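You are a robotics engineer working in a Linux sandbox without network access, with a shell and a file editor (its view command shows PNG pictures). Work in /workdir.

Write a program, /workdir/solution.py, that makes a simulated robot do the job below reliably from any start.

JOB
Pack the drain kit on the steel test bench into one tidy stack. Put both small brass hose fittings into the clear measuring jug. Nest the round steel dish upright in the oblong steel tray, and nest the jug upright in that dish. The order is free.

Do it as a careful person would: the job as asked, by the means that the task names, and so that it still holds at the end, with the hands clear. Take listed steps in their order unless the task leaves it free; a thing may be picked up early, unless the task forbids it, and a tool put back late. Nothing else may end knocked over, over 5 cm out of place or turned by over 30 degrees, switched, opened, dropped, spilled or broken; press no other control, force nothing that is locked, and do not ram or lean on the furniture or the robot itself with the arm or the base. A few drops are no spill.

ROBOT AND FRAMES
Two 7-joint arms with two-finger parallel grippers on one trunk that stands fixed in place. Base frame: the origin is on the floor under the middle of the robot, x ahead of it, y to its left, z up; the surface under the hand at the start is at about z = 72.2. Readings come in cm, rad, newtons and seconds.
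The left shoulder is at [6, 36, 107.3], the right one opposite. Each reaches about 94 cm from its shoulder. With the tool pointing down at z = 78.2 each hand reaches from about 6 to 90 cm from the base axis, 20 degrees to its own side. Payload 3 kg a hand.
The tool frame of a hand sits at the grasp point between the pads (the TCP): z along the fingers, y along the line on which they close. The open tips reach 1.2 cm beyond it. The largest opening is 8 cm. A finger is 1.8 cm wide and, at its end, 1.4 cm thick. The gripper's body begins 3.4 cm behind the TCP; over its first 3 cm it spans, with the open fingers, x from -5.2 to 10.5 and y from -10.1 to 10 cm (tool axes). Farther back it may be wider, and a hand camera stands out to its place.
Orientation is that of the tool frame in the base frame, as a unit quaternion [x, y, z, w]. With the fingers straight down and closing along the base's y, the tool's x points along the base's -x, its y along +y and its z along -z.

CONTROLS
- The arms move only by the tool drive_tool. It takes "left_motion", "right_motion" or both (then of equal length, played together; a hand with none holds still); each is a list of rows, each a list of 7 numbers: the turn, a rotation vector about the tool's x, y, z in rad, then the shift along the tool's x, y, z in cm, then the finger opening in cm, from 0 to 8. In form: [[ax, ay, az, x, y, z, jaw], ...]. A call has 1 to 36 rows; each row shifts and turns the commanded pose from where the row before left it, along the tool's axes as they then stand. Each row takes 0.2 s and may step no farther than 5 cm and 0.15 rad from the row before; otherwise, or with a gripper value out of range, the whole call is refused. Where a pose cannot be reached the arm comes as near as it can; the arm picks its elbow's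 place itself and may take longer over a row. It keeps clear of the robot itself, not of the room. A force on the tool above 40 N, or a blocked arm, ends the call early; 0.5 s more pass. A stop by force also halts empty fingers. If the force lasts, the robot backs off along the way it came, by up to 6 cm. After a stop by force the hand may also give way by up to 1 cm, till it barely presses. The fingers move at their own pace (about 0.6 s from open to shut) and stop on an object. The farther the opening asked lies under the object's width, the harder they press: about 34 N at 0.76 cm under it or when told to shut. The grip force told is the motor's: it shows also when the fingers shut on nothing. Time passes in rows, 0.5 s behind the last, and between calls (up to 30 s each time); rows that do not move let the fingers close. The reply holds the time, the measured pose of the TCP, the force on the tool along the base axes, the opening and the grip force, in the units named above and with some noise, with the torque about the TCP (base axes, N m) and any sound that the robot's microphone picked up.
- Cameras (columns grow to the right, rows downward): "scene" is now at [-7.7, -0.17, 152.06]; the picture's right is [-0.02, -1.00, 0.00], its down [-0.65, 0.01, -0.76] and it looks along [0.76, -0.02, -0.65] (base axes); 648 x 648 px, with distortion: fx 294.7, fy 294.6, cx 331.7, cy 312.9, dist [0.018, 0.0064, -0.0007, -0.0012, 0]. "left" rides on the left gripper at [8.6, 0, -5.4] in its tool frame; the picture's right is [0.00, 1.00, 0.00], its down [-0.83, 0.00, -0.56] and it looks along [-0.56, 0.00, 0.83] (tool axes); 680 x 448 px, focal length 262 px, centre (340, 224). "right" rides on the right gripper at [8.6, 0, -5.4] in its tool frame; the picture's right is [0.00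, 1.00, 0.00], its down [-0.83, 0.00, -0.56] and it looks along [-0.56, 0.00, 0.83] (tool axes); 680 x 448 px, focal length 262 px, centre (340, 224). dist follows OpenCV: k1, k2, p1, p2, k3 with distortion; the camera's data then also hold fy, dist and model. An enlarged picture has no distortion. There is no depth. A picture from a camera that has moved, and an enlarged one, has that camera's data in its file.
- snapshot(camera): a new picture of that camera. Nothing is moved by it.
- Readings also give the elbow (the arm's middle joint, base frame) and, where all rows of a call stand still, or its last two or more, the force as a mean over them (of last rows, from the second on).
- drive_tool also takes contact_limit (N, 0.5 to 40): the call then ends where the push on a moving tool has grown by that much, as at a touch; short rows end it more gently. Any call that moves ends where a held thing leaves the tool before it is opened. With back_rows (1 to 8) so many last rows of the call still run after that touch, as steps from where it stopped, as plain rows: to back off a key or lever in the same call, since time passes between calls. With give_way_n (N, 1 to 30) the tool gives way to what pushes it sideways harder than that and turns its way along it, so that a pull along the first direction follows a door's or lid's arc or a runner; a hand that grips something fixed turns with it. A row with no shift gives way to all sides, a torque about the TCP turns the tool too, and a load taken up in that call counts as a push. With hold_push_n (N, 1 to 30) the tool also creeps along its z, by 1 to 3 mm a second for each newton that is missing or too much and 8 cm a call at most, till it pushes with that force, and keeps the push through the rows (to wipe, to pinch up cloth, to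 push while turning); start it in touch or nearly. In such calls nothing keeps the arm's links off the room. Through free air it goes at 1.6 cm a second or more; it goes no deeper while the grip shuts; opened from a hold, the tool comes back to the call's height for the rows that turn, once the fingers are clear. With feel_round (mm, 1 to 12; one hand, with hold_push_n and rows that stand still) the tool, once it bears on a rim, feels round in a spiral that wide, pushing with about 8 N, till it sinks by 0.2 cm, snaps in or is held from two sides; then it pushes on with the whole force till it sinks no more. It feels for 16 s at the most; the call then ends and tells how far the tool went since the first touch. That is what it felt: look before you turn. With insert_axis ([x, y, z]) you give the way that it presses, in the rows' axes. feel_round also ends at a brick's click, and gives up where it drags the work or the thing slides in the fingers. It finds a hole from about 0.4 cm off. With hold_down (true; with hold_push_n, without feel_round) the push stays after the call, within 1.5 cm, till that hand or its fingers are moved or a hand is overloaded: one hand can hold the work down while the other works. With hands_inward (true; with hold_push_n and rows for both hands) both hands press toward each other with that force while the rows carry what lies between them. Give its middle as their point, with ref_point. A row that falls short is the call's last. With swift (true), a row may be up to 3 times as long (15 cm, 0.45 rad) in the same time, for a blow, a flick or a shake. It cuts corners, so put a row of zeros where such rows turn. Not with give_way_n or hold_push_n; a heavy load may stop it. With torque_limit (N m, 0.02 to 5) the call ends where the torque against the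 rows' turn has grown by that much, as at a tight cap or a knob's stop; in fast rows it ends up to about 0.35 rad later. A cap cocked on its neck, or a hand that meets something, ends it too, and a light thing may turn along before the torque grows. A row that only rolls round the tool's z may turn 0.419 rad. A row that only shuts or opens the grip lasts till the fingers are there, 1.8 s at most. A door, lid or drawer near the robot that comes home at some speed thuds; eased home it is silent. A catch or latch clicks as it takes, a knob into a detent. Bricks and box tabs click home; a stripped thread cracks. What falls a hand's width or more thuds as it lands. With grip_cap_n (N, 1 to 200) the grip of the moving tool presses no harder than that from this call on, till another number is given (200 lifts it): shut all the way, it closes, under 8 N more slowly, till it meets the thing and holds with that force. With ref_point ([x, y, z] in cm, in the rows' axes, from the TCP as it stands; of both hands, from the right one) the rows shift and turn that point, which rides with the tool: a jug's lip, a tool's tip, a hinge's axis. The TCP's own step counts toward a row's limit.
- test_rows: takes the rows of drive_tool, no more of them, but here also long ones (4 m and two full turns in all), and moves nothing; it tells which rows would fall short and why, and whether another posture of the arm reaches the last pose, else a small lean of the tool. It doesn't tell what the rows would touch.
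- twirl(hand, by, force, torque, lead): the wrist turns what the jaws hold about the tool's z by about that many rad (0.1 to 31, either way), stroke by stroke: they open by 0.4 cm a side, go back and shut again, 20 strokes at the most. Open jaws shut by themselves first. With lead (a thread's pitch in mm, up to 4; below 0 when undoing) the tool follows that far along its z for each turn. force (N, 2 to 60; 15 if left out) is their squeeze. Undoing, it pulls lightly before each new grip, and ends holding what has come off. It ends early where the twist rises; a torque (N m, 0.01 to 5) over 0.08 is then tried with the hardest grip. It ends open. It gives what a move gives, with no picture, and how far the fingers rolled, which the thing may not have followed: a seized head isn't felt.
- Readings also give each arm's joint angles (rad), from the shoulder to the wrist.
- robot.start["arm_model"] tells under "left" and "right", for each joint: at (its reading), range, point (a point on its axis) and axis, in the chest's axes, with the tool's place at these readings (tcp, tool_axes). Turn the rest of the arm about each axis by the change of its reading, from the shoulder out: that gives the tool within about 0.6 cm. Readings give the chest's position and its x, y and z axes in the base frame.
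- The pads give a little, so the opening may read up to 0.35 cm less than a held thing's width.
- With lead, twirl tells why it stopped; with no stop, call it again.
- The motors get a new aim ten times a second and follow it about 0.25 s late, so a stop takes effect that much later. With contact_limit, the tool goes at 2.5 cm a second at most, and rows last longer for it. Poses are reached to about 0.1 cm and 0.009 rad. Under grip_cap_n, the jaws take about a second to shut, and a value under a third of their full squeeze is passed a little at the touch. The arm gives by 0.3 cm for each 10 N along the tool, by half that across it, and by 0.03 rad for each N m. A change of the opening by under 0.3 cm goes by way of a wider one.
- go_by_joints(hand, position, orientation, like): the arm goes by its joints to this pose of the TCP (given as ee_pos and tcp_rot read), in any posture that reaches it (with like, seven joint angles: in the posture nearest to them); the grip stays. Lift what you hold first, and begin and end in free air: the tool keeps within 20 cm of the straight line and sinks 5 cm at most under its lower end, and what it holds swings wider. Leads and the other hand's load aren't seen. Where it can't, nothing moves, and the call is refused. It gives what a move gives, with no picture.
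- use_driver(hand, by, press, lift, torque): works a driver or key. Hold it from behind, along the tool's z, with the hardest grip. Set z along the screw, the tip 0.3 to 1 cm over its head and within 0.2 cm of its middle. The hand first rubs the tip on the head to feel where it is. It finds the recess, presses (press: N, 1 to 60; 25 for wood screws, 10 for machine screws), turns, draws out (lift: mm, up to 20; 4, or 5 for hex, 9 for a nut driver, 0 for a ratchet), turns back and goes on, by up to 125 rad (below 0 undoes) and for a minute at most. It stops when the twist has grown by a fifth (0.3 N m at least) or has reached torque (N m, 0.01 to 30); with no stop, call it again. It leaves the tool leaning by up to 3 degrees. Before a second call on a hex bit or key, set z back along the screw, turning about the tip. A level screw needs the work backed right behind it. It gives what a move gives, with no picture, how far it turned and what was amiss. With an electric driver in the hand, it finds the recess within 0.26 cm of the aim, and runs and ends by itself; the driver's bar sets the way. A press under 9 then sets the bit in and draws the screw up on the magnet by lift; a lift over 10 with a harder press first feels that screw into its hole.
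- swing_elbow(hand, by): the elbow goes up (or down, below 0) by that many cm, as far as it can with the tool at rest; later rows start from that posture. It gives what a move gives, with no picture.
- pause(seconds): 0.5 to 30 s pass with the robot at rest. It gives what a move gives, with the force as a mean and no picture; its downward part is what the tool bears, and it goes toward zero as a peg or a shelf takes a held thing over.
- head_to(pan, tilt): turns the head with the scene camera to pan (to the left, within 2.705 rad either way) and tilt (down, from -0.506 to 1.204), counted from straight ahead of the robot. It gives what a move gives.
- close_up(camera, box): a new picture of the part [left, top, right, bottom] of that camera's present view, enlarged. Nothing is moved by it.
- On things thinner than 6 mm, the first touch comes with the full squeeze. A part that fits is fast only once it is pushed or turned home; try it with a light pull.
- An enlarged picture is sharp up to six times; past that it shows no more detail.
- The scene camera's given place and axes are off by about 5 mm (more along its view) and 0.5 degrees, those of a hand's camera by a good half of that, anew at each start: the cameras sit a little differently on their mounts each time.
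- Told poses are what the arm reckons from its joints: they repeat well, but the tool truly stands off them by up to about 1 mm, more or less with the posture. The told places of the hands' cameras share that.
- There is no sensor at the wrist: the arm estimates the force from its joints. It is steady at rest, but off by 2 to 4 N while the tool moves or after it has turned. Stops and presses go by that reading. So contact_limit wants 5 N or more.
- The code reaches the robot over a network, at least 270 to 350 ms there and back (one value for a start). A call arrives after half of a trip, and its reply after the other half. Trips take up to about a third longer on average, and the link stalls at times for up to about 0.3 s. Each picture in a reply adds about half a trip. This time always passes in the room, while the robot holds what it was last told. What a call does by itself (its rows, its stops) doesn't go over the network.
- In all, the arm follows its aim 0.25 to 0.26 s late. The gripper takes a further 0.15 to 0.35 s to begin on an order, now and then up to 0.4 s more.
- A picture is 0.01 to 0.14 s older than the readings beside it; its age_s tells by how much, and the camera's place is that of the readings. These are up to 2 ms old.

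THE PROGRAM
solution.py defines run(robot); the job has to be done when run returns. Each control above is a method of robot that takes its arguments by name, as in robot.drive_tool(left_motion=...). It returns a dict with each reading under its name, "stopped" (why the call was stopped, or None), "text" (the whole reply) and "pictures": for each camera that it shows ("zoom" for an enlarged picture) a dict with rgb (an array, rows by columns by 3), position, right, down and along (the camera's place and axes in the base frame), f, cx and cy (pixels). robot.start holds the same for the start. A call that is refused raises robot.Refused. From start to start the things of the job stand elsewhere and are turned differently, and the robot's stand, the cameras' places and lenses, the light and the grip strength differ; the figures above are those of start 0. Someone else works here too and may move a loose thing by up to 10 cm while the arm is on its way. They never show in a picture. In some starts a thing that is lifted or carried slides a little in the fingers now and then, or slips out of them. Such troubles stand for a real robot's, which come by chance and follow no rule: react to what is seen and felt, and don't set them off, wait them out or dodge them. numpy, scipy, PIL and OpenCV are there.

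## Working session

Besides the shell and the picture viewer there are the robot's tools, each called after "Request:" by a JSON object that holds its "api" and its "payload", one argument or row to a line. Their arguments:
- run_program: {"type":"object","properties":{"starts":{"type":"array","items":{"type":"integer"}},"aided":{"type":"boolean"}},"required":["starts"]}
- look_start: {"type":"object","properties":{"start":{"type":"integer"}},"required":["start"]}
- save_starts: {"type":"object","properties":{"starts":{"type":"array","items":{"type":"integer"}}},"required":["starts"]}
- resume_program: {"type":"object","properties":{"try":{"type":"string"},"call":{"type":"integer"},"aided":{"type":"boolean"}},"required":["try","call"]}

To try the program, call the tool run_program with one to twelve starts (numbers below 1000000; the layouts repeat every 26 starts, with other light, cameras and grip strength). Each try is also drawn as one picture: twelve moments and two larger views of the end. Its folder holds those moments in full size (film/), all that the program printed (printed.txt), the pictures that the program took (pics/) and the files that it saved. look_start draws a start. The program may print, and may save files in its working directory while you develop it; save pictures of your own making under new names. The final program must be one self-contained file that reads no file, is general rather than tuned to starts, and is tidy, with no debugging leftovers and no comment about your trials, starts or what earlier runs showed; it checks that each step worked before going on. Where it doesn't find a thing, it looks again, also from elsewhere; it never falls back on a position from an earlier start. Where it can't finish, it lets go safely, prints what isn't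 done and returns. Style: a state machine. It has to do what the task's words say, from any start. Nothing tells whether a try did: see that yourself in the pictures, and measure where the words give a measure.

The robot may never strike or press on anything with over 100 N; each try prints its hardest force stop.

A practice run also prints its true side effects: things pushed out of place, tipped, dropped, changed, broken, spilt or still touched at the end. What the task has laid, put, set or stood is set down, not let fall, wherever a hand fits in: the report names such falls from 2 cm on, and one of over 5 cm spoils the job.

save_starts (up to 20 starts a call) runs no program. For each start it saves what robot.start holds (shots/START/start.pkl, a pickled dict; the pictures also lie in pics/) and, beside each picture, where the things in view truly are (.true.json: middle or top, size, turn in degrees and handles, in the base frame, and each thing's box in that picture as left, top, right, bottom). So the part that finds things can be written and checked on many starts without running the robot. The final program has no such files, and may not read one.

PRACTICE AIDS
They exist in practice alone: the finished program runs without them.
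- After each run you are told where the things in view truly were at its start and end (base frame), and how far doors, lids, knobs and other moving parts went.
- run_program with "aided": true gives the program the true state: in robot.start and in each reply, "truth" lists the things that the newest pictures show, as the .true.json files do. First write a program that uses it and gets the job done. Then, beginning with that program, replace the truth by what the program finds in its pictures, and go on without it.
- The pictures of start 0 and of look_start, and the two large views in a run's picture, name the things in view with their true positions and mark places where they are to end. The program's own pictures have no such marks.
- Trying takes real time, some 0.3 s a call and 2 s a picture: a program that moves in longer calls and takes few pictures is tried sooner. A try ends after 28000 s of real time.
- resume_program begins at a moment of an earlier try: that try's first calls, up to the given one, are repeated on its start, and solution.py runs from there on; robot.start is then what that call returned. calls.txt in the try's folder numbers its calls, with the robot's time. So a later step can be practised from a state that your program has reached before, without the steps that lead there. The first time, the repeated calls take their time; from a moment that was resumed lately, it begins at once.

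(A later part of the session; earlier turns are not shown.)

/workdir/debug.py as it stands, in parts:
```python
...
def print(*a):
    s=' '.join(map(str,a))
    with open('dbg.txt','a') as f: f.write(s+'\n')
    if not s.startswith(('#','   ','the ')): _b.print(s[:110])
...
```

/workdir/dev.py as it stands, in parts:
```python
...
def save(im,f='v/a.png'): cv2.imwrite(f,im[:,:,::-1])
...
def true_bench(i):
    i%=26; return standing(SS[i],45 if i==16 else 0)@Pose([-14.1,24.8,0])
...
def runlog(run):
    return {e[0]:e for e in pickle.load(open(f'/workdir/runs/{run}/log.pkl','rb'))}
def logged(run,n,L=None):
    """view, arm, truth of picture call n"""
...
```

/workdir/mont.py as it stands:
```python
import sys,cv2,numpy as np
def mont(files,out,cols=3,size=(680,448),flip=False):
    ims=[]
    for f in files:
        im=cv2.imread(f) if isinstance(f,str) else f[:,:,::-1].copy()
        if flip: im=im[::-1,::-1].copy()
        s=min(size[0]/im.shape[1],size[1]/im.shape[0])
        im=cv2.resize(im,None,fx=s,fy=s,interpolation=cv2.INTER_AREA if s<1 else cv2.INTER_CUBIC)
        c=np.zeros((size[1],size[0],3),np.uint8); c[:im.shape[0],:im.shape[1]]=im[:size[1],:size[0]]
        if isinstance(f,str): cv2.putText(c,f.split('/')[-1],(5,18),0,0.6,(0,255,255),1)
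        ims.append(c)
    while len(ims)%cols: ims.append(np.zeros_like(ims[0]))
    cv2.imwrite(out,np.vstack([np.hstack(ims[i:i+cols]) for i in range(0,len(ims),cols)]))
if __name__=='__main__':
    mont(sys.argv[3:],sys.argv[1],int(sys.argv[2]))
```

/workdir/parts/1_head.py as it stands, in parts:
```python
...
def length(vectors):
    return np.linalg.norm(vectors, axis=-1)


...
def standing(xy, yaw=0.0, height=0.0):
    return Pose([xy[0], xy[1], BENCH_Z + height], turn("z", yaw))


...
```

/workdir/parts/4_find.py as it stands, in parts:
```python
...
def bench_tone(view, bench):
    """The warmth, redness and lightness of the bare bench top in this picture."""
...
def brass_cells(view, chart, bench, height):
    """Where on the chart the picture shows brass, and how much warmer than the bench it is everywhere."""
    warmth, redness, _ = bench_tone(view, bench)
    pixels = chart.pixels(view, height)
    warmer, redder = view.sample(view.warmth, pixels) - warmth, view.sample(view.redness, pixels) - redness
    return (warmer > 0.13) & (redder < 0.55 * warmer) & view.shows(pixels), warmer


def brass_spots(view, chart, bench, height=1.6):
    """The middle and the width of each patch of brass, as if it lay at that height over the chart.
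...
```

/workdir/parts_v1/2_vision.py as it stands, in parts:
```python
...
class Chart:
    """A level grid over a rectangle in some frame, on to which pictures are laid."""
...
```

```bash
cd /workdir && ls runs | tail -30; cat runs/028_start24/dbg.txt | cut -c1-220
```

```text
021_start18
021_start19
021_start20
021_start21
021_start22
021_start23
021_start24
021_start25
022_start0
023_start0
024_start0
024_start7
025_start1
025_start16
025_start2
025_start23
025_start3
025_start4
026_start3
027_start23
028_start10
028_start11
028_start2
028_start23
028_start24
028_start3
028_start5
028_start6
028_start8
028_start9
#0 t0 first_look 
   #0 bench sh 0.26 seen 2.05 [ 56.06 -28.86  72.2 ] y0 t0.0
#0 t0 survey 
   #6 bench sh 0.43 seen 1.46 [ 55.84 -28.8   72.2 ] y-0 t0.0
   #7 confirm dish True sh 0.73 seen 1.00 [76.31 37.47 72.2 ] y-0 t0.0 err [-0.09  0.07  0.  ] truetilt 0
   #8 confirm tray True sh 0.85 seen 0.90 [90.45  4.96 72.2 ] y73 t0.0 err [ 0.05 -0.14  0.  ] truetilt 0 dyaw -179.9
   #9 confirm jug True sh 0.39 seen 1.00 [ 61.16 -29.38  72.2 ] y93 t0.0 err [0.16 0.02 0.  ] truetilt 0 dyaw -2.1
   fittings [(array([72.88,  4.21]), 'union err [ 0.08 -0.09] dyaw 3 tilt 0'), (array([ 59.26, -50.9 ]), 'nipple err [-0.04 -0.1 ] dyaw -7 tilt 0')] doubtful 2 clutter 755
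#9 t14 choose 
the right hand takes the fitting to the jug
#9 t14 approach right cost 0.2 [72.88  4.21 74.09] lean 10 yaw 30 jaw 5.2 j5 -0.0
   #15 fitting U sh 0.54 seen 1.00 [72.79  4.25] union err [-0.01 -0.05] dyaw 1 tilt 0
#15 t36 grasp right cost 0.2 [72.79  4.25 74.09] lean 10 yaw 28 jaw 5.2 j5 -0.0
#18 t48 lift gap 3.35 F [ 0.2 -0.5  1.6] at [72.76  4.23 74.15]
#19 t50 carry right cost 0.0 [ 61.16 -29.38  84.3 ] lean 0 yaw 28 jaw 4.6 j5 0.0
   #22 confirm jug True sh 0.43 seen 0.89 [ 61.09 -29.41  72.2 ] y93 t0.0 err [ 0.09 -0.01  0.  ] truetilt 0 dyaw -2.2
#22 t56 drop_in right cost 0.0 [ 61.09 -29.41  84.3 ] lean 0 yaw 28 jaw 4.6 j5 0.0
   #26 in jug 1 area 10.5 mid [-0.34  0.52] true [array([-0.38,  0.42]), array([-21.29,   2.74])]
#26 t65 choose gap 4.64 F [-1.2  0.5 -0.9] at [ 61.09 -29.52  98.2 ]
the right hand takes the fitting to the jug
#26 t65 approach right cost 0.9 [ 59.26 -50.9   74.19] lean 20 yaw 30 jaw 5.2 j5 0.7
approach: no fitting shows there from close by
#30 t73 recover gap 5.24 F [ 1.3 -0.3  0.7] at [ 55.16 -53.23  87.34]
#32 t75 survey 
   #38 bench sh 0.39 seen 1.08 [ 56.09 -28.75  72.2 ] y-0 t0.0
   #39 confirm dish True sh 0.73 seen 1.00 [76.3  37.46 72.2 ] y-0 t0.0 err [-0.1   0.06  0.  ] truetilt 0
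   #40 confirm tray True sh 0.87 seen 1.00 [90.43  5.03 72.2 ] y73 t0.0 err [ 0.03 -0.07  0.  ] truetilt 0 dyaw 180.0
   #41 confirm jug True sh 0.38 seen 0.91 [ 60.95 -29.28  72.2 ] y94 t0.0 err [-0.05  0.12  0.  ] truetilt 0 dyaw -0.9
   fittings [] doubtful 4 clutter 598
#41 t87 choose 
#41 t87 count 
   #46 confirm jug True sh 0.46 seen 1.00 [ 61.25 -29.31  72.2 ] y94 t0.0 err [0.25 0.09 0.  ] truetilt 0 dyaw -1.5
   #47 in jug 1 area 10.6 mid [-0.43  0.67] true [array([-0.37,  0.42]), array([-21.26,   3.01])]
#47 t102 choose 
#47 t102 choose 
choose: no hand can get at the fitting
#47 t102 recover 
#47 t102 survey 
   #53 bench sh 0.47 seen 1.56 [ 55.83 -28.79  72.2 ] y-0 t0.0
   #54 confirm dish True sh 0.66 seen 1.00 [76.39 37.58 72.2 ] y0 t0.0 err [-0.01  0.18  0.  ] truetilt 0
   #55 confirm tray True sh 0.80 seen 1.00 [90.53  5.01 72.2 ] y73 t0.0 err [ 0.13 -0.09  0.  ] truetilt 0 dyaw -179.9
   #56 confirm jug True sh 0.52 seen 1.00 [ 60.96 -29.61  72.2 ] y92 t0.0 err [-0.04 -0.21  0.  ] truetilt 0 dyaw -3.3
   fittings [] doubtful 3 clutter 843
#56 t117 choose 
#56 t117 count 
   #61 confirm jug True sh 0.46 seen 1.00 [ 61.22 -29.33  72.2 ] y93 t0.0 err [0.22 0.07 0.  ] truetilt 0 dyaw -1.6
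   #62 in jug 1 area 10.5 mid [-0.43  0.66] true [array([-0.38,  0.42]), array([-21.26,   2.97])]
#62 t133 choose 
#62 t133 choose 
choose: no hand can get at the fitting
#62 t133 recover 
#62 t133 survey 
   #68 bench sh 0.42 seen 1.48 [ 55.84 -28.8   72.2 ] y-0 t0.0
   #69 confirm dish True sh 0.74 seen 1.00 [76.3  37.46 72.2 ] y-0 t0.0 err [-0.1   0.06  0.  ] truetilt 0
   #70 confirm tray True sh 0.86 seen 1.00 [90.48  4.99 72.2 ] y73 t0.0 err [ 0.08 -0.11  0.  ] truetilt 0 dyaw -180.0
   #71 confirm jug True sh 0.42 seen 1.00 [ 61.17 -29.37  72.2 ] y93 t0.0 err [0.17 0.03 0.  ] truetilt 0 dyaw -1.5
   fittings [] doubtful 3 clutter 722
#71 t148 choose 
#71 t148 count 
   #76 confirm jug True sh 0.49 seen 1.00 [ 61.25 -29.29  72.2 ] y94 t0.0 err [0.25 0.11 0.  ] truetilt 0 dyaw -1.1
   #77 in jug 1 area 10.4 mid [-0.43  0.68] true [array([-0.37,  0.43]), array([-21.23,   3.16])]
#77 t162 choose 
#77 t162 choose 
choose: no hand can get at the fitting
#77 t162 recover 
#77 t162 survey 
   #83 bench sh 0.40 seen 1.08 [ 56.04 -28.71  72.2 ] y-0 t0.0
   #84 confirm dish True sh 0.74 seen 1.00 [76.33 37.48 72.2 ] y-0 t0.0 err [-0.07  0.08  0.  ] truetilt 0
   #85 confirm tray True sh 0.87 seen 1.00 [90.41  5.04 72.2 ] y73 t0.0 err [ 0.01 -0.06  0.  ] truetilt 0 dyaw 180.0
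   #86 confirm jug True sh 0.36 seen 0.91 [ 60.93 -29.25  72.2 ] y94 t0.0 err [-0.07  0.15  0.  ] truetilt 0 dyaw -1.2
   fittings [] doubtful 4 clutter 602
#86 t178 choose 
#86 t178 count 
   #91 confirm jug True sh 0.47 seen 1.00 [ 61.26 -29.28  72.2 ] y93 t0.0 err [0.26 0.12 0.  ] truetilt 0 dyaw -1.7
   #92 in jug 1 area 10.4 mid [-0.44  0.68] true [array([-0.38,  0.42]), array([-21.26,   2.94])]
#92 t193 choose 
#92 t193 choose 
choose: no hand can get at the fitting
#92 t193 recover 
#92 t193 survey 
   #98 bench sh 0.48 seen 1.55 [ 55.83 -28.8   72.2 ] y-0 t0.0
   #99 confirm dish True sh 0.68 seen 1.00 [76.38 37.57 72.2 ] y0 t0.0 err [-0.02  0.17  0.  ] truetilt 0
   #100 confirm tray True sh 0.81 seen 1.00 [90.56  4.99 72.2 ] y73 t0.0 err [ 0.16 -0.11  0.  ] truetilt 0 dyaw -180.0
   #101 confirm jug True sh 0.51 seen 1.00 [ 60.98 -29.6   72.2 ] y92 t0.0 err [-0.02 -0.2   0.  ] truetilt 0 dyaw -3.2
   fittings [] doubtful 3 clutter 854
#101 t208 choose 
#101 t208 count 
   #106 confirm jug True sh 0.48 seen 1.00 [ 61.25 -29.3   72.2 ] y94 t0.0 err [0.25 0.1  0.  ] truetilt 0 dyaw -1.4
   #107 in jug 1 area 10.5 mid [-0.44  0.68] true [array([-0.37,  0.42]), array([-21.25,   3.05])]
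#107 t224 choose 
#107 t224 choose 
choose: no hand can get at the fitting
#107 t224 recover 
#107 t224 survey 
   #113 bench sh 0.44 seen 1.48 [ 55.85 -28.82  72.2 ] y-0 t0.0
   #114 confirm dish True sh 0.73 seen 1.00 [76.29 37.48 72.2 ] y-0 t0.0 err [-0.11  0.08  0.  ] truetilt 0
   #115 confirm tray True sh 0.85 seen 1.00 [90.47  4.99 72.2 ] y73 t0.0 err [ 0.07 -0.11  0.  ] truetilt 0 dyaw -180.0
   #116 confirm jug True sh 0.41 seen 1.00 [ 61.15 -29.38  72.2 ] y94 t0.0 err [0.15 0.02 0.  ] truetilt 0 dyaw -1.2
   fittings [] doubtful 2 clutter 745
#116 t239 choose 
#116 t239 count 
   #121 confirm jug True sh 0.44 seen 1.00 [ 61.24 -29.31  72.2 ] y94 t0.0 err [0.24 0.09 0.  ] truetilt 0 dyaw -1.5
   #122 in jug 1 area 10.5 mid [-0.43  0.69] true [array([-0.37,  0.42]), array([-21.26,   3.01])]
#122 t254 choose 
the left hand takes the dish to the tray
#122 t254 approach left cost 0.1 [69.39 37.51 75.3 ] lean 13 yaw -90 jaw 3.0 j5 0.0
   #128 confirm dish True sh 0.73 seen 1.01 [76.51 37.49 72.2 ] y-0 t0.0 err [0.11 0.09 0.  ] truetilt 0
#128 t268 grasp left cost 0.0 [69.61 37.52 75.3 ] lean 13 yaw -90 jaw 3.0 j5 0.0
#131 t279 lift gap 0.54 F [-0.4 -1.1  4.4] at [69.69 37.52 75.63]
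   #133 in hand dish sh 0.49 seen 0.63 [76.48 37.23 75.38] y-2 t6.6 err [ 0.31 -0.21 -0.03] truetilt 7 gap 0.46
#133 t281 carry left cost 0.8 [85.55 10.18 77.69] lean 19 yaw -135 jaw 1.6 j5 0.2
   #136 in hand dish sh 0.61 seen 0.59 [90.71  5.3  77.82] y-44 t0.6 err [ 0.31 -0.12  0.12] truetilt 2 gap 0.46
   #137 confirm tray True sh 0.67 seen 0.42 [90.63  5.08 72.2 ] y74 t0.0 err [ 0.23 -0.02  0.  ] truetilt 0 dyaw -179.2
#137 t287 perch left cost 0.8 [85.46 10.08 77.49] lean 19 yaw -135 jaw 1.6 j5 0.2
   #139 perch sh 0.54/0.63 seen 0.43 rel [-0.08  0.1   6.33] tilt 0.4 true [0.07 0.12 6.3 ] tilt 1 cam [11.6   3.92 12.12] trayh 0.50
#141 t293 release gap 0.43 F [-1.2 -0.9  4.4] at [85.68 10.01 78.04]
   #144 confirm dish True sh 0.67 seen 1.00 [90.91  5.21 75.13] y-45 t0.1 err [0.1  0.12 0.63] truetilt 1
#144 t298 choose gap 1.65 F [-0.5 -0.2  0.6] at [82.2  13.16 90.76]
the left hand takes the jug to the dish
#144 t298 approach left cost 4.1 [ 55.56 -29.66  85.28] lean 24 yaw -88 jaw 3.0 j5 0.3
   #147 confirm jug True sh 0.47 seen 0.85 [ 61.11 -28.94  72.2 ] y93 t0.0 err [0.11 0.46 0.  ] truetilt 0 dyaw -1.9
#147 t305 grasp left cost 4.2 [ 55.42 -29.24  85.28] lean 24 yaw -89 jaw 3.0 j5 0.3
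#150 t316 lift gap 0.43 F [0.8 0.3 0.9] at [ 55.42 -29.31  85.27]
   #152 in hand jug sh 0.40 seen 0.56 [ 61.02 -28.67  76.53] y95 t1.9 err [0.12 0.53 0.43] truetilt 1 dyaw -2.7 gap 0.43
   #153 in jug 2 area 15.2 mid [-1.08  0.16] true [array([-0.36,  0.43]), array([-21.36,   3.57])]
lift: the jug cannot be put there as it is held
#153 t318 recover gap 0.43 F [-1.4  1.2 -3.3] at [ 55.45 -29.27  89.29]
recover: the jug cannot be put there as it is held
#153 t318 recover gap 0.43 F [-1.4  1.2 -3.3] at [ 55.45 -29.27  89.29]
#153 t318 carry left cost 1.7 [ 60.3  -10.74  85.05] lean 23 yaw -43 jaw 2.2 j5 -0.1
   #155 MOVED brass hose union [60.5, -29.6, 78.0] -> [64.2, -7.9, 76.7] tilt 3
   #155 MOVED measuring jug [60.8, -27.7, 83.3] -> [62.9, -6.1, 81.9] tilt 3
   #156 in hand jug sh 0.53 seen 0.58 [63.8  -6.9  75.11] y138 t3.5 err [-0.3   0.4   0.41] truetilt 3 dyaw -6.8 gap 0.41
#156 t323 carry left cost 0.8 [ 59.81 -10.96  84.83] lean 22 yaw -44 jaw 2.2 j5 -0.2
   #159 in hand jug sh 0.55 seen 0.58 [63.28 -6.35 75.31] y138 t0.9 err [-0.32  0.35  0.61] truetilt 0 dyaw -7.4 gap 0.41
#159 t326 set_down left cost 0.6 [ 59.74 -10.87  84.63] lean 22 yaw -45 jaw 2.2 j5 -0.2
   #160 MOVED brass hose union [63.7, -7.4, 76.6] -> [63.8, -7.4, 74.6] tilt 1
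   #160 MOVED measuring jug [62.4, -5.9, 82.0] -> [62.4, -5.9, 79.9] tilt 1
   touch True [-3.4, -3.9, -4.5, -4.4, -1.7]
#165 t337 release gap 0.41 F [-2.2 -1.3  0.3] at [ 59.78 -10.88  85.34]
   #168 confirm jug True sh 0.61 seen 1.00 [63.33 -6.3  72.2 ] y144 t0.0 err [-0.27  0.3   0.  ] truetilt 0 dyaw -1.4
#168 t342 survey gap 2.19 F [-0.1  0.8 -1.7] at [54.98 -8.43 98.08]
   #174 bench sh 0.44 seen 1.05 [ 56.07 -28.73  72.2 ] y-0 t0.0
   #175 confirm dish True sh 0.81 seen 1.00 [90.7   4.99 74.5 ] y0 t0.6 err [-0.12 -0.12  0.  ] truetilt 1
   #176 confirm tray False sh 0.42 seen 0.99 [106.88  32.12  72.2 ] y-1 t0.0 err [16.48 26.92  0.  ] truetilt 0 dyaw 106.4
   #177 confirm tray True sh 0.47 seen 0.64 [88.86  3.39 72.2 ] y73 t0.0 err [-1.54 -1.81  0.  ] truetilt 0 dyaw 180.0
   #178 confirm jug True sh 0.58 seen 1.00 [63.65 -6.63 72.2 ] y142 t0.0 err [ 0.05 -0.03  0.  ] truetilt 0 dyaw -2.7
   fittings [] doubtful 4 clutter 604
#178 t355 choose gap 2.19 F [-0.5  0.9 -0.4] at [ 67.97  27.16 110.21]
#178 t355 count 
   #183 confirm jug True sh 0.45 seen 1.00 [63.91 -6.74 72.2 ] y143 t0.0 err [ 0.31 -0.14  0.  ] truetilt 0 dyaw -2.0
   #184 in jug 1 area 11.3 mid [-0.47  0.51] true [array([-0.5,  0.5]), array([-23.15,  37.9 ])]
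#184 t373 choose 
the left hand takes the jug to the dish
#184 t373 approach left cost 4.0 [ 60.48 -11.3   85.28] lean 24 yaw -39 jaw 3.0 j5 -0.2
   #187 confirm jug True sh 0.63 seen 1.00 [63.29 -6.29 72.2 ] y144 t0.0 err [-0.31  0.31  0.  ] truetilt 0 dyaw -1.4
#187 t379 grasp left cost 4.0 [ 59.91 -10.88  85.28] lean 24 yaw -38 jaw 3.0 j5 -0.3
#190 t390 lift gap 0.41 F [ 1.  -0.4  0.5] at [ 59.92 -10.77  85.4 ]
   #192 in hand jug sh 0.45 seen 0.59 [63.04 -6.04 76.4 ] y151 t1.0 err [-0.26  0.36  0.2 ] truetilt 1 dyaw 0.7 gap 0.41
   #193 in jug 1 area 9.8 mid [-0.76  0.12] true [array([-0.37,  0.25]), array([-18.24,  40.68])]
#193 t392 carry left cost 1.5 [85.6   2.26 88.9 ] lean 24 yaw -68 jaw 2.2 j5 0.3
   #196 in hand jug sh 0.38 seen 0.62 [90.73  4.95 80.46] y118 t0.1 err [-0.97  2.45  0.36] truetilt 9 dyaw -6.7 gap 0.27
   #197 in jug 1 area 10.6 mid [ 0.12 -1.23] true [array([ 2.38, -1.06]), array([-31.56,  53.8 ])]
   #198 confirm dish True sh 0.49 seen 0.74 [91.05  5.06 74.42] y0 t2.8 err [ 0.17 -0.12 -0.08] truetilt 1
#198 t399 set_down left cost 1.6 [85.54  2.3  89.04] lean 23 yaw -68 jaw 2.2 j5 0.2
   #199 MOVED steel parts dish [90.8, 5.1, 76.6] -> [91.2, 6.4, 75.6] tilt 14
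   touch True [-0.9, -0.2, 2.1]
#202 t408 release gap 0.27 F [ 0.5 -1.7  2.2] at [85.54  2.22 89.98]
   #205 confirm dish False sh 0.29 seen 1.00 [91.05  5.06 74.42] y0 t2.8 err [-0.13 -1.42  0.92] truetilt 14
   #207 confirm dish True sh 0.83 seen 0.88 [91.28  7.2  74.18] y0 t13.6 err [0.05 0.32 0.63] truetilt 14
   #208 confirm jug True sh 0.27 seen 1.00 [90.21  5.95 75.34] y118 t13.2 err [-1.59  3.45 -0.86] truetilt 9 dyaw -4.7
#208 t412 choose gap 2.19 F [-0.2  1.4 -1.9] at [ 82.43   6.77 102.69]
the left hand takes the jug to the side
#208 t412 approach left cost 4.0 [84.39  0.48 87.17] lean 19 yaw -66 jaw 3.0 j5 -0.0
   #211 confirm jug True sh 0.24 seen 1.00 [89.83  6.21 75.81] y115 t14.3 err [-1.97  3.71 -0.39] truetilt 9 dyaw -7.7
#211 t419 grasp left cost 3.6 [83.81  0.79 87.55] lean 19 yaw -69 jaw 3.0 j5 -0.0
grasp: the left arm stopped: stopped in row 14 (left hand): the force on the tool changed by as much as was asked; the commanded pose now lies on the row's line, as far along as the tool got
#213 t427 recover gap 2.97 F [ 1.  -1.2  1.6] at [83.16  0.94 90.96]
#215 t429 survey 
   #221 bench sh 0.50 seen 1.58 [ 55.86 -28.87  72.2 ] y0 t0.0
   #222 confirm dish True sh 0.82 seen 0.83 [91.08  7.06 74.47] y73 t13.7 err [-0.27  0.19  0.91] truetilt 14
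   #223 confirm tray True sh 0.76 seen 0.58 [90.85  5.45 72.2 ] y73 t0.0 err [0.45 0.25 0.  ] truetilt 0 dyaw -179.8
   #224 confirm jug False sh 0.20 seen 0.78 [80.89 -7.54 72.2 ] y-131 t0.0 err [-10.91 -10.04  -4.  ] truetilt 10 dyaw 105.5
   #225 confirm jug False sh 0.25 seen 0.93 [83.88  6.32 72.2 ] y56 t0.0 err [-7.92  3.82 -4.  ] truetilt 10 dyaw -66.8
   #226 confirm jug True sh 0.24 seen 0.55 [89.08  3.56 75.54] y-149 t0.7 err [-2.72  1.06 -0.66] truetilt 10 dyaw 87.6
   fittings [] doubtful 4 clutter 853
#226 t442 choose 
#226 t442 count 
#226 t442 choose 
the left hand takes the jug to the side
#226 t442 approach left cost 3.3 [86.15  8.62 88.55] lean 24 yaw 33 jaw 3.0 j5 -0.3
   #231 confirm jug True sh 0.24 seen 0.97 [89.18  3.86 75.02] y-149 t14.1 err [-2.62  1.36 -1.18] truetilt 10 dyaw 87.7
#231 t460 grasp left cost 4.2 [86.55  6.2  88.84] lean 33 yaw 11 jaw 3.0 j5 -0.5
grasp: the left arm stopped: stopped in row 14 (left hand): the force on the tool changed by as much as was asked; the commanded pose now lies on the row's line, as far along as the tool got
#233 t470 recover gap 3.0 F [-0.6 -0.8  1.6] at [85.99  5.68 90.8 ]
#235 t472 survey 
   #241 bench sh 0.49 seen 1.49 [ 55.85 -28.72  72.2 ] y-0 t0.0
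   #242 confirm dish True sh 0.29 seen 0.95 [91.44  7.01 74.44] y73 t13.6 err [-0.21  0.24  0.88] truetilt 14
   #243 confirm tray True sh 0.81 seen 0.54 [90.83  5.27 72.2 ] y73 t0.0 err [0.33 0.07 0.  ] truetilt 0 dyaw -179.9
   #244 confirm jug False sh 0.28 seen 1.00 [98.54  9.06 72.2 ] y112 t0.0 err [ 6.64  6.66 -4.  ] truetilt 9 dyaw -8.4
   #245 confirm jug False sh 0.26 seen 0.81 [114.43 -29.73  72.2 ] y-72 t0.0 err [ 22.53 -32.13  -4.  ] truetilt 9 dyaw 167.8
   #246 confirm jug False sh 0.21 seen 0.82 [87.4  -6.87 72.2 ] y-70 t0.0 err [-4.5  -9.27 -4.  ] truetilt 9 dyaw 170.4
survey: the jug is not to be seen
#246 t485 recover 
#246 t485 survey 
   #252 bench sh 0.44 seen 1.04 [ 56.08 -28.76  72.2 ] y-0 t0.0
   #253 confirm dish True sh 0.77 seen 1.00 [91.53  7.05 74.45] y0 t13.6 err [-0.12  0.28  0.89] truetilt 14
   #254 confirm tray True sh 0.83 seen 0.53 [90.77  5.17 72.2 ] y73 t0.0 err [ 0.27 -0.03  0.  ] truetilt 0 dyaw -179.9
   #255 confirm jug False sh 0.20 seen 0.91 [104.31 -24.72  72.2 ] y130 t0.0 err [ 12.41 -27.12  -4.  ] truetilt 9 dyaw 10.2
   #256 confirm jug False sh 0.19 seen 1.00 [104.85 -21.51  72.2 ] y128 t0.0 err [ 12.95 -23.91  -4.  ] truetilt 9 dyaw 8.0
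   #257 confirm jug False sh 0.25 seen 1.00 [117.27 -14.67  72.2 ] y-179 t0.0 err [ 25.37 -17.07  -4.  ] truetilt 9 dyaw 60.5
survey: the jug is not to be seen
#257 t507 recover 
#257 t507 survey 
   #263 bench sh 0.50 seen 1.58 [ 55.82 -28.82  72.2 ] y-0 t0.0
   #264 confirm dish True sh 0.82 seen 0.83 [91.38  6.94 74.49] y73 t13.6 err [-0.26  0.17  0.93] truetilt 14
   #265 confirm tray True sh 0.71 seen 0.58 [90.87  5.43 72.2 ] y73 t0.0 err [0.37 0.23 0.  ] truetilt 0 dyaw -179.8
   #266 confirm jug False sh 0.23 seen 0.69 [ 75.62 -22.05  72.2 ] y147 t0.0 err [-16.28 -24.45  -4.  ] truetilt 9 dyaw 26.6
   #267 confirm jug False sh 0.18 seen 0.75 [90.71  4.41 75.15] y-157 t13.8 err [-1.19  2.01 -1.05] truetilt 9 dyaw 82.9
   #268 confirm jug False sh 0.22 seen 0.85 [84.49  5.84 72.2 ] y58 t0.0 err [-7.41  3.44 -4.  ] truetilt 9 dyaw -62.2
survey: the jug is not to be seen
#268 t529 wind_up 
Not done: both fittings into the jug; the dish into the tray; the jug into the dish
```

```bash
cd /workdir && cat runs/028_start2/dbg.txt | cut -c1-220 | head -120
```

```text
#0 t0 first_look 
   #0 bench sh 0.26 seen 2.13 [ 55.7  -14.02  72.2 ] y-0 t0.0
#0 t0 survey 
   #6 bench sh 0.49 seen 1.47 [ 55.68 -13.85  72.2 ] y-0 t0.0
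   #7 confirm dish True sh 0.56 seen 0.74 [66.53 31.96 72.2 ] y-0 t0.0 err [-0.37  0.26  0.  ] truetilt 0
   #8 confirm tray True sh 0.77 seen 1.00 [91.31 22.35 72.2 ] y175 t0.0 err [-0.19  0.45  0.  ] truetilt 0 dyaw -0.1
   #9 confirm jug True sh 0.54 seen 1.00 [66.69 -7.12 72.2 ] y176 t0.0 err [-0.51  0.08  0.  ] truetilt 0 dyaw -1.2
   fittings [(array([62.37, 15.19]), 'union err [-0.33  0.49] dyaw 3 tilt 0'), (array([ 65.65, -37.09]), 'nipple err [-0.35  0.01] dyaw -16 tilt 0')] doubtful 3 clutter 523
#9 t14 choose 
the left hand takes the fitting to the jug
#9 t14 approach left cost 0.0 [62.37 15.19 74.  ] lean 0 yaw -150 jaw 5.2 j5 -0.0
   #15 fitting U sh 0.51 seen 1.00 [63.19 14.65] union err [ 0.49 -0.05] dyaw -1 tilt 0
#15 t39 grasp left cost 0.2 [63.19 14.65 74.09] lean 10 yaw -154 jaw 5.2 j5 -0.2
#18 t52 lift gap 3.37 F [ 0.1 -1.   1. ] at [63.23 14.69 74.24]
#19 t53 carry left cost 0.0 [66.69 -7.12 84.3 ] lean 0 yaw -79 jaw 4.6 j5 -0.0
   #22 confirm jug True sh 0.47 seen 0.85 [67.6  -6.86 72.2 ] y177 t0.0 err [0.4  0.34 0.  ] truetilt 0 dyaw 0.0
#22 t59 drop_in left cost 0.0 [67.6  -6.86 84.3 ] lean 0 yaw -79 jaw 4.6 j5 -0.0
   #26 in jug 1 area 11.7 mid [-0.43  1.3 ] true [array([-0.47,  1.28]), array([-0.36, 29.92])]
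#26 t68 choose gap 4.55 F [-0.5 -1.1 -0.4] at [67.65 -6.76 98.29]
the right hand takes the fitting to the jug
#26 t68 approach right cost 10.6 [ 64.44 -36.27  74.93] lean 51 yaw -140 jaw 8.0 j5 2.3
   #34 fitting N sh 0.49 seen 1.00 [ 65.91 -36.92] nipple err [-0.09  0.18] dyaw 0 tilt 0
#34 t90 grasp right cost 11.2 [ 64.62 -36.24  74.93] lean 51 yaw -134 jaw 8.0 j5 2.1
   #37 MOVED brass hose nipple [66.0, -37.1, 73.9] -> [65.3, -35.9, 74.0] tilt 4
#37 t102 lift gap 2.96 F [-2.3 -1.7 -1.1] at [ 64.66 -36.21  74.99]
#38 t105 carry right cost 0.0 [67.6  -6.86 84.3 ] lean 0 yaw 67 jaw 4.6 j5 -0.0
   #42 confirm jug True sh 0.45 seen 0.97 [67.03 -7.16 72.2 ] y173 t0.0 err [-0.17  0.04  0.  ] truetilt 0 dyaw -3.6
#42 t118 drop_in right cost 0.0 [67.03 -7.16 84.3 ] lean 0 yaw 67 jaw 4.6 j5 -0.0
   #46 in jug 2 area 20.0 mid [-0.19 -0.53] true [array([-0.55,  1.24]), array([ 0.3 , -2.58])]
#46 t128 choose gap 4.55 F [ 0.7  2.3 -0.7] at [67.03 -7.22 98.32]
the left hand takes the dish to the tray
#46 t128 approach left cost 1.3 [73.2  33.74 75.3 ] lean 13 yaw -75 jaw 3.0 j5 0.1
   #52 confirm dish True sh 0.65 seen 1.00 [67.32 32.04 72.2 ] y0 t0.0 err [0.42 0.34 0.  ] truetilt 0
#52 t144 grasp left cost 1.3 [73.98 33.84 75.3 ] lean 13 yaw -75 jaw 3.0 j5 0.1
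#55 t155 lift gap 0.37 F [-2.  -1.1  4.6] at [74.06 33.75 75.47]
   #57 in hand dish sh 0.41 seen 0.77 [67.69 32.39 74.99] y-2 t6.6 err [-0.05 -0.27 -0.33] truetilt 7 gap 0.26
#57 t157 carry left cost 1.0 [86.78 27.59 78.04] lean 19 yaw 44 jaw 1.6 j5 0.3
   #60 in hand dish sh 0.35 seen 0.65 [91.03 22.51 77.71] y118 t4.2 err [ 0.1   0.35 -0.2 ] truetilt 3 gap 0.26
   #61 confirm tray True sh 0.69 seen 0.41 [91.3  22.11 72.2 ] y175 t0.0 err [-0.2   0.21  0.  ] truetilt 0 dyaw -0.0
#61 t164 carry left cost 1.1 [86.85 26.94 78.16] lean 17 yaw 45 jaw 1.6 j5 0.2
   #64 in hand dish sh 0.39 seen 0.72 [90.88 22.19 77.68] y117 t1.8 err [-0.37  0.34 -0.22] truetilt 3 gap 0.26
   #65 confirm tray True sh 0.73 seen 0.38 [91.27 22.09 72.2 ] y175 t0.0 err [-0.23  0.19  0.  ] truetilt 0 dyaw -0.2
#65 t168 perch left cost 0.9 [87.17 26.92 77.97] lean 19 yaw 46 jaw 1.6 j5 0.2
   #67 perch sh 0.49/0.76 seen 0.37 rel [ 0.22 -0.03  6.79] tilt 0.3 true [-0.12  0.19  6.6 ] tilt 2 cam [11.41  1.2  12.83] trayh 0.00
   #69 perch sh 0.48/0.79 seen 0.37 rel [-0.01 -0.05  6.41] tilt 0.2 true [-0.32  0.17  6.2 ] tilt 1 cam [11.16  1.13 12.34] trayh 0.02
#71 t176 release gap 0.26 F [ 0.4 -1.5 -1.8] at [87.42 26.82 77.8 ]
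   #74 confirm dish True sh 0.67 seen 1.00 [93.06 21.75 73.89] y175 t13.0 err [-0.31  0.21  0.23] truetilt 14
#74 t181 choose gap 1.55 F [-1.   0.7 -1.4] at [84.03 29.83 91.01]
choose: no hand can get at the dish
#74 t181 recover 
#74 t181 survey 
   #80 bench sh 0.48 seen 1.04 [ 55.87 -13.73  72.2 ] y-0 t0.0
   #81 confirm dish True sh 0.77 seen 1.00 [92.79 21.6  74.16] y0 t13.3 err [-0.59  0.05  0.5 ] truetilt 14
   #82 confirm tray True sh 0.85 seen 0.67 [91.35 22.34 72.2 ] y175 t0.0 err [-0.15  0.44  0.  ] truetilt 0 dyaw 0.1
   #83 confirm jug True sh 0.48 seen 1.00 [66.72 -6.94 72.2 ] y177 t0.0 err [-0.48  0.26  0.  ] truetilt 0 dyaw -0.1
   fittings [] doubtful 2 clutter 453
#83 t197 choose 
the left hand takes the dish to the tray
#83 t197 approach left cost 11.8 [85.26 21.66 76.06] lean 36 yaw -101 jaw 3.0 j5 0.8
   #88 confirm dish True sh 0.67 seen 1.00 [93.73 21.95 73.85] y0 t13.3 err [0.35 0.38 0.2 ] truetilt 14
#88 t216 choose gap 2.96 F [-0.7 -0.3 -0.8] at [79.6  27.57 87.32]
choose: no hand can get at the dish
#88 t216 recover 
#88 t216 survey 
   #94 bench sh 0.45 seen 1.59 [ 55.65 -13.88  72.2 ] y-0 t0.0
   #95 confirm dish True sh 0.78 seen 0.82 [93.03 21.91 73.9 ] y0 t13.2 err [-0.35  0.36  0.24] truetilt 14
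   #96 confirm tray True sh 0.87 seen 0.59 [91.67 22.37 72.2 ] y175 t0.0 err [0.17 0.47 0.  ] truetilt 0 dyaw 0.3
   #97 confirm jug True sh 0.45 seen 0.90 [66.98 -6.61 72.2 ] y178 t0.0 err [-0.22  0.59  0.  ] truetilt 0 dyaw 1.1
   fittings [] doubtful 2 clutter 449
#97 t232 choose 
the left hand takes the dish to the tray
#97 t232 approach left cost 9.9 [85.61 21.97 75.35] lean 26 yaw -90 jaw 3.0 j5 -0.1
   #102 confirm dish True sh 0.73 seen 1.00 [93.67 21.91 73.99] y0 t13.3 err [0.29 0.34 0.33] truetilt 14
#102 t252 choose gap 2.96 F [ 0.8 -0.5  1.3] at [79.51 22.31 87.95]
choose: no hand can get at the dish
#102 t252 recover 
#102 t252 survey 
   #108 bench sh 0.47 seen 1.51 [ 55.73 -13.9   72.2 ] y-0 t0.0
   #109 confirm dish True sh 0.73 seen 1.00 [92.66 21.48 74.14] y175 t13.0 err [-0.71 -0.06  0.48] truetilt 14
   #110 confirm tray True sh 0.86 seen 0.57 [91.4  22.46 72.2 ] y175 t0.0 err [-0.1   0.56  0.  ] truetilt 0 dyaw 0.1
   #111 confirm jug True sh 0.51 seen 1.00 [66.67 -7.07 72.2 ] y176 t0.0 err [-0.53  0.13  0.  ] truetilt 0 dyaw -1.4
   fittings [] doubtful 3 clutter 525
#111 t269 choose 
the left hand takes the dish to the tray
#111 t269 approach left cost 9.6 [85.27 22.13 75.6 ] lean 26 yaw -95 jaw 3.0 j5 -0.1
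   #116 confirm dish True sh 0.76 seen 1.00 [93.68 21.88 74.  ] y175 t13.4 err [0.29 0.31 0.35] truetilt 14
#116 t289 choose gap 2.96 F [-0.1 -0.9  0.8] at [79.14 22.72 88.27]
choose: no hand can get at the dish
#116 t289 recover 
#116 t289 survey 
   #122 bench sh 0.46 seen 1.04 [ 55.84 -13.7   72.2 ] y-0 t0.0
   #123 confirm dish True sh 0.78 seen 1.00 [92.78 21.63 74.14] y175 t13.3 err [-0.6   0.08  0.49] truetilt 14
   #124 confirm tray True sh 0.86 seen 0.64 [91.33 22.35 72.2 ] y175 t0.0 err [-0.17  0.45  0.  ] truetilt 0 dyaw 0.1
   #125 confirm jug True sh 0.48 seen 1.00 [66.71 -6.94 72.2 ] y177 t0.0 err [-0.49  0.26  0.  ] truetilt 0 dyaw -0.1
   fittings [] doubtful 3 clutter 446
#125 t305 choose 
the left hand takes the dish to the tray
#125 t305 approach left cost 11.9 [89.12 27.94 76.81] lean 40 yaw 35 jaw 3.0 j5 0.0
   #130 confirm dish True sh 0.56 seen 1.00 [93.11 21.84 73.63] y175 t13.5 err [-0.27  0.29 -0.02] truetilt 14
#130 t323 choose gap 2.96 F [ 0.1 -0.8  0. ] at [83.95 28.16 82.9 ]
choose: no hand can get at the dish
#130 t323 recover 
#130 t323 survey 
   #136 bench sh 0.44 seen 1.59 [ 55.66 -13.97  72.2 ] y-0 t0.0
   #137 confirm dish True sh 0.79 seen 0.82 [93.03 21.88 73.91] y0 t13.2 err [-0.35  0.33  0.26] truetilt 14
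   #138 confirm tray True sh 0.84 seen 0.59 [91.64 22.33 72.2 ] y175 t0.0 err [0.14 0.43 0.  ] truetilt 0 dyaw 0.3
   #139 confirm jug True sh 0.46 seen 0.90 [66.98 -6.64 72.2 ] y178 t0.0 err [-0.22  0.56  0.  ] truetilt 0 dyaw 1.1
   fittings [] doubtful 2 clutter 432
#139 t338 choose 
the left hand takes the dish to the tray
#139 t338 approach left cost 10.2 [85.6  21.94 75.36] lean 26 yaw -90 jaw 3.0 j5 -0.1
   #144 confirm dish True sh 0.76 seen 1.00 [93.65 21.9  74.03] y175 t13.4 err [0.27 0.33 0.37] truetilt 14
#144 t357 choose gap 2.96 F [0.  1.6 1.4] at [79.4  22.36 87.99]
choose: no hand can get at the dish
#144 t357 recover 
#144 t357 survey 
   #150 bench sh 0.47 seen 1.50 [ 55.68 -13.9   72.2 ] y-0 t0.0
   #151 confirm dish True sh 0.74 seen 1.00 [92.68 21.5  74.11] y-0 t13.0 err [-0.69 -0.04  0.45] truetilt 14
   #152 confirm tray True sh 0.85 seen 0.58 [91.4  22.45 72.2 ] y175 t0.0 err [-0.1   0.55  0.  ] truetilt 0 dyaw 0.1
   #153 confirm jug True sh 0.52 seen 1.00 [66.67 -7.07 72.2 ] y176 t0.0 err [-0.53  0.13  0.  ] truetilt 0 dyaw -1.4
```

```bash
cd /workdir && cat > t20.py <<'E'
exec(open('dev.py').read())
run='028_start24'; L=runlog(run); print([ (k,L[k][1]) for k in sorted(L) if k<45])
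v,arm,T=logged(run,30,L)
bench=true_bench(24)
chart=Chart(standing((59.3,-50.8)),(-15,-15),(15,15),0.12)
print(bench_tone(v,bench))
b,w=brass_cells(v,chart,bench,1.6)
print(brass_spots(v,chart,bench))
near=length(chart.points-[59.3,-50.8,72.2])<2.5
print(w[near].max(),b[near].sum()*.0144, np.percentile(w[near&b],[25,50,75,95]))
a=cv2.resize(np.uint8(v.rgb),None,fx=1.5,fy=1.5)
c=np.uint8(np.stack([b*255,np.clip(w*300,0,255),0*w],-1)); c=cv2.resize(c,(672,672))
save(np.hstack([a,c]))
E
python t20.py
```

```text
[(5, 'snapshot'), (6, 'snapshot'), (7, 'close_up'), (8, 'close_up'), (9, 'close_up'), (14, 'snapshot'), (15, 'close_up'), (22, 'close_up'), (26, 'snapshot'), (30, 'snapshot'), (37, 'snapshot'), (38, 'snapshot'), (39, 'close_up'), (40, 'close_up'), (41, 'close_up')]
[  0.09   0.06 103.31]
[]
0.7047707 12.096 [0.29 0.38 0.44 0.53]
```

View /workdir/v/a.png

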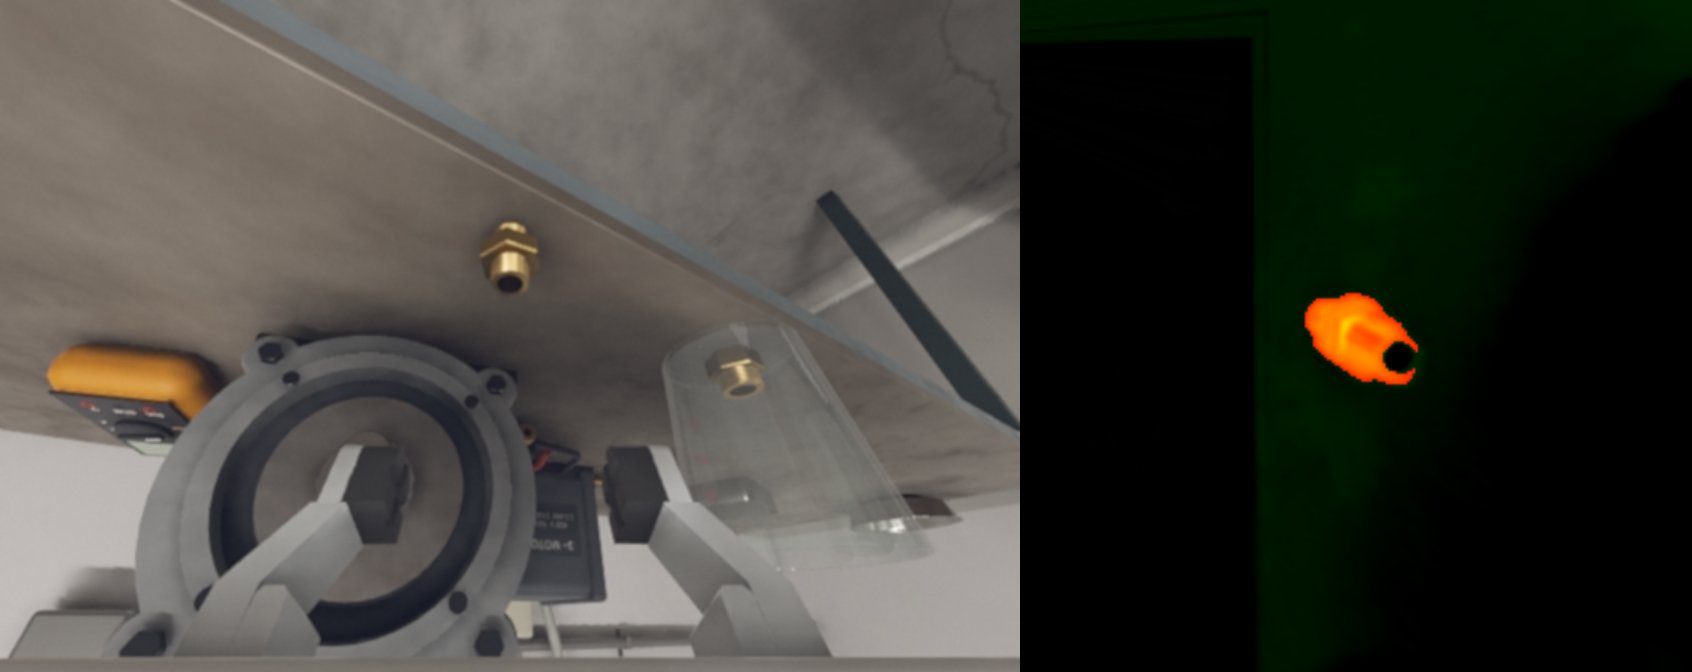

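```bash
cd /workdir && cat t16.py; ls -d runs/02[4-8]*; ls runs/024_start0 runs/025_start1
```

```text
from dev import *
def patches(view,chart,bench,height=1.6):
    brass,warmer=brass_cells(view,chart,bench,height); px=chart.pixels(view,height); w,r,l=bench_tone(view,bench)
    redder=view.sample(view.redness,px)-r; grey=view.sample(view.grey,px)/l
    for place,width in brass_spots(view,chart,bench):
        if width>1.6:
            m=brass&(length(chart.points-place)<2.0)
            if m.sum(): yield place,width,np.percentile(warmer[m],[50,90]),np.percentile(redder[m],[50,90]),np.percentile(grey[m],[50,90])
T=[];F=[]
def do(v,b,th,tag):
    ch=Chart(b,(-2,-76),(57,76),0.15)
    for p,w,a,r,g in patches(v,ch,b):
        d=min(length(np.array(t['centre'][:2])-p[:2]) for k,t in th.items() if k.startswith('brass'))
        (T if d<2.5 else F).append((w,*a,*r,*g))
        if d>=2.5 and w>2.0: print(tag,'false',(b.inverse()@p)[:2],round(w,2),a,r,g)
for i in range(26):
    V,th=survey(i)
    for k,v in V.items():
        if k[0]!='0': do(v,true_bench(i),th,(i,k))
for run in ('025_start2','025_start3','025_start23'):
    L=runlog(run); i=int(run.split('start')[1]); n0=0
    for n,e in L.items():
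        if e[1]=='snapshot' and e[3][e[2]['camera']+'_ee_pos'][2]>105 and n0<8:
            n0+=1; v,arm,th=logged(run,n,L); th={**load(i)[1],**th}; do(v,true_bench(i),th,(run,n))
T=np.array(T); print(len(T)); print(np.percentile(T,[0,2,10,50,90,98,100],axis=0))
runs/024_start0
runs/024_start7
runs/025_start1
runs/025_start16
runs/025_start2
runs/025_start23
runs/025_start3
runs/025_start4
runs/026_start3
runs/027_start23
runs/028_start10
runs/028_start11
runs/028_start2
runs/028_start23
runs/028_start24
runs/028_start3
runs/028_start5
runs/028_start6
runs/028_start8
runs/028_start9
runs/024_start0:
calls.txt
film
film.png
log.pkl
pics
printed.txt
solution.py

runs/025_start1:
calls.txt
film
film.png
log.pkl
pics
printed.txt
solution.py
```

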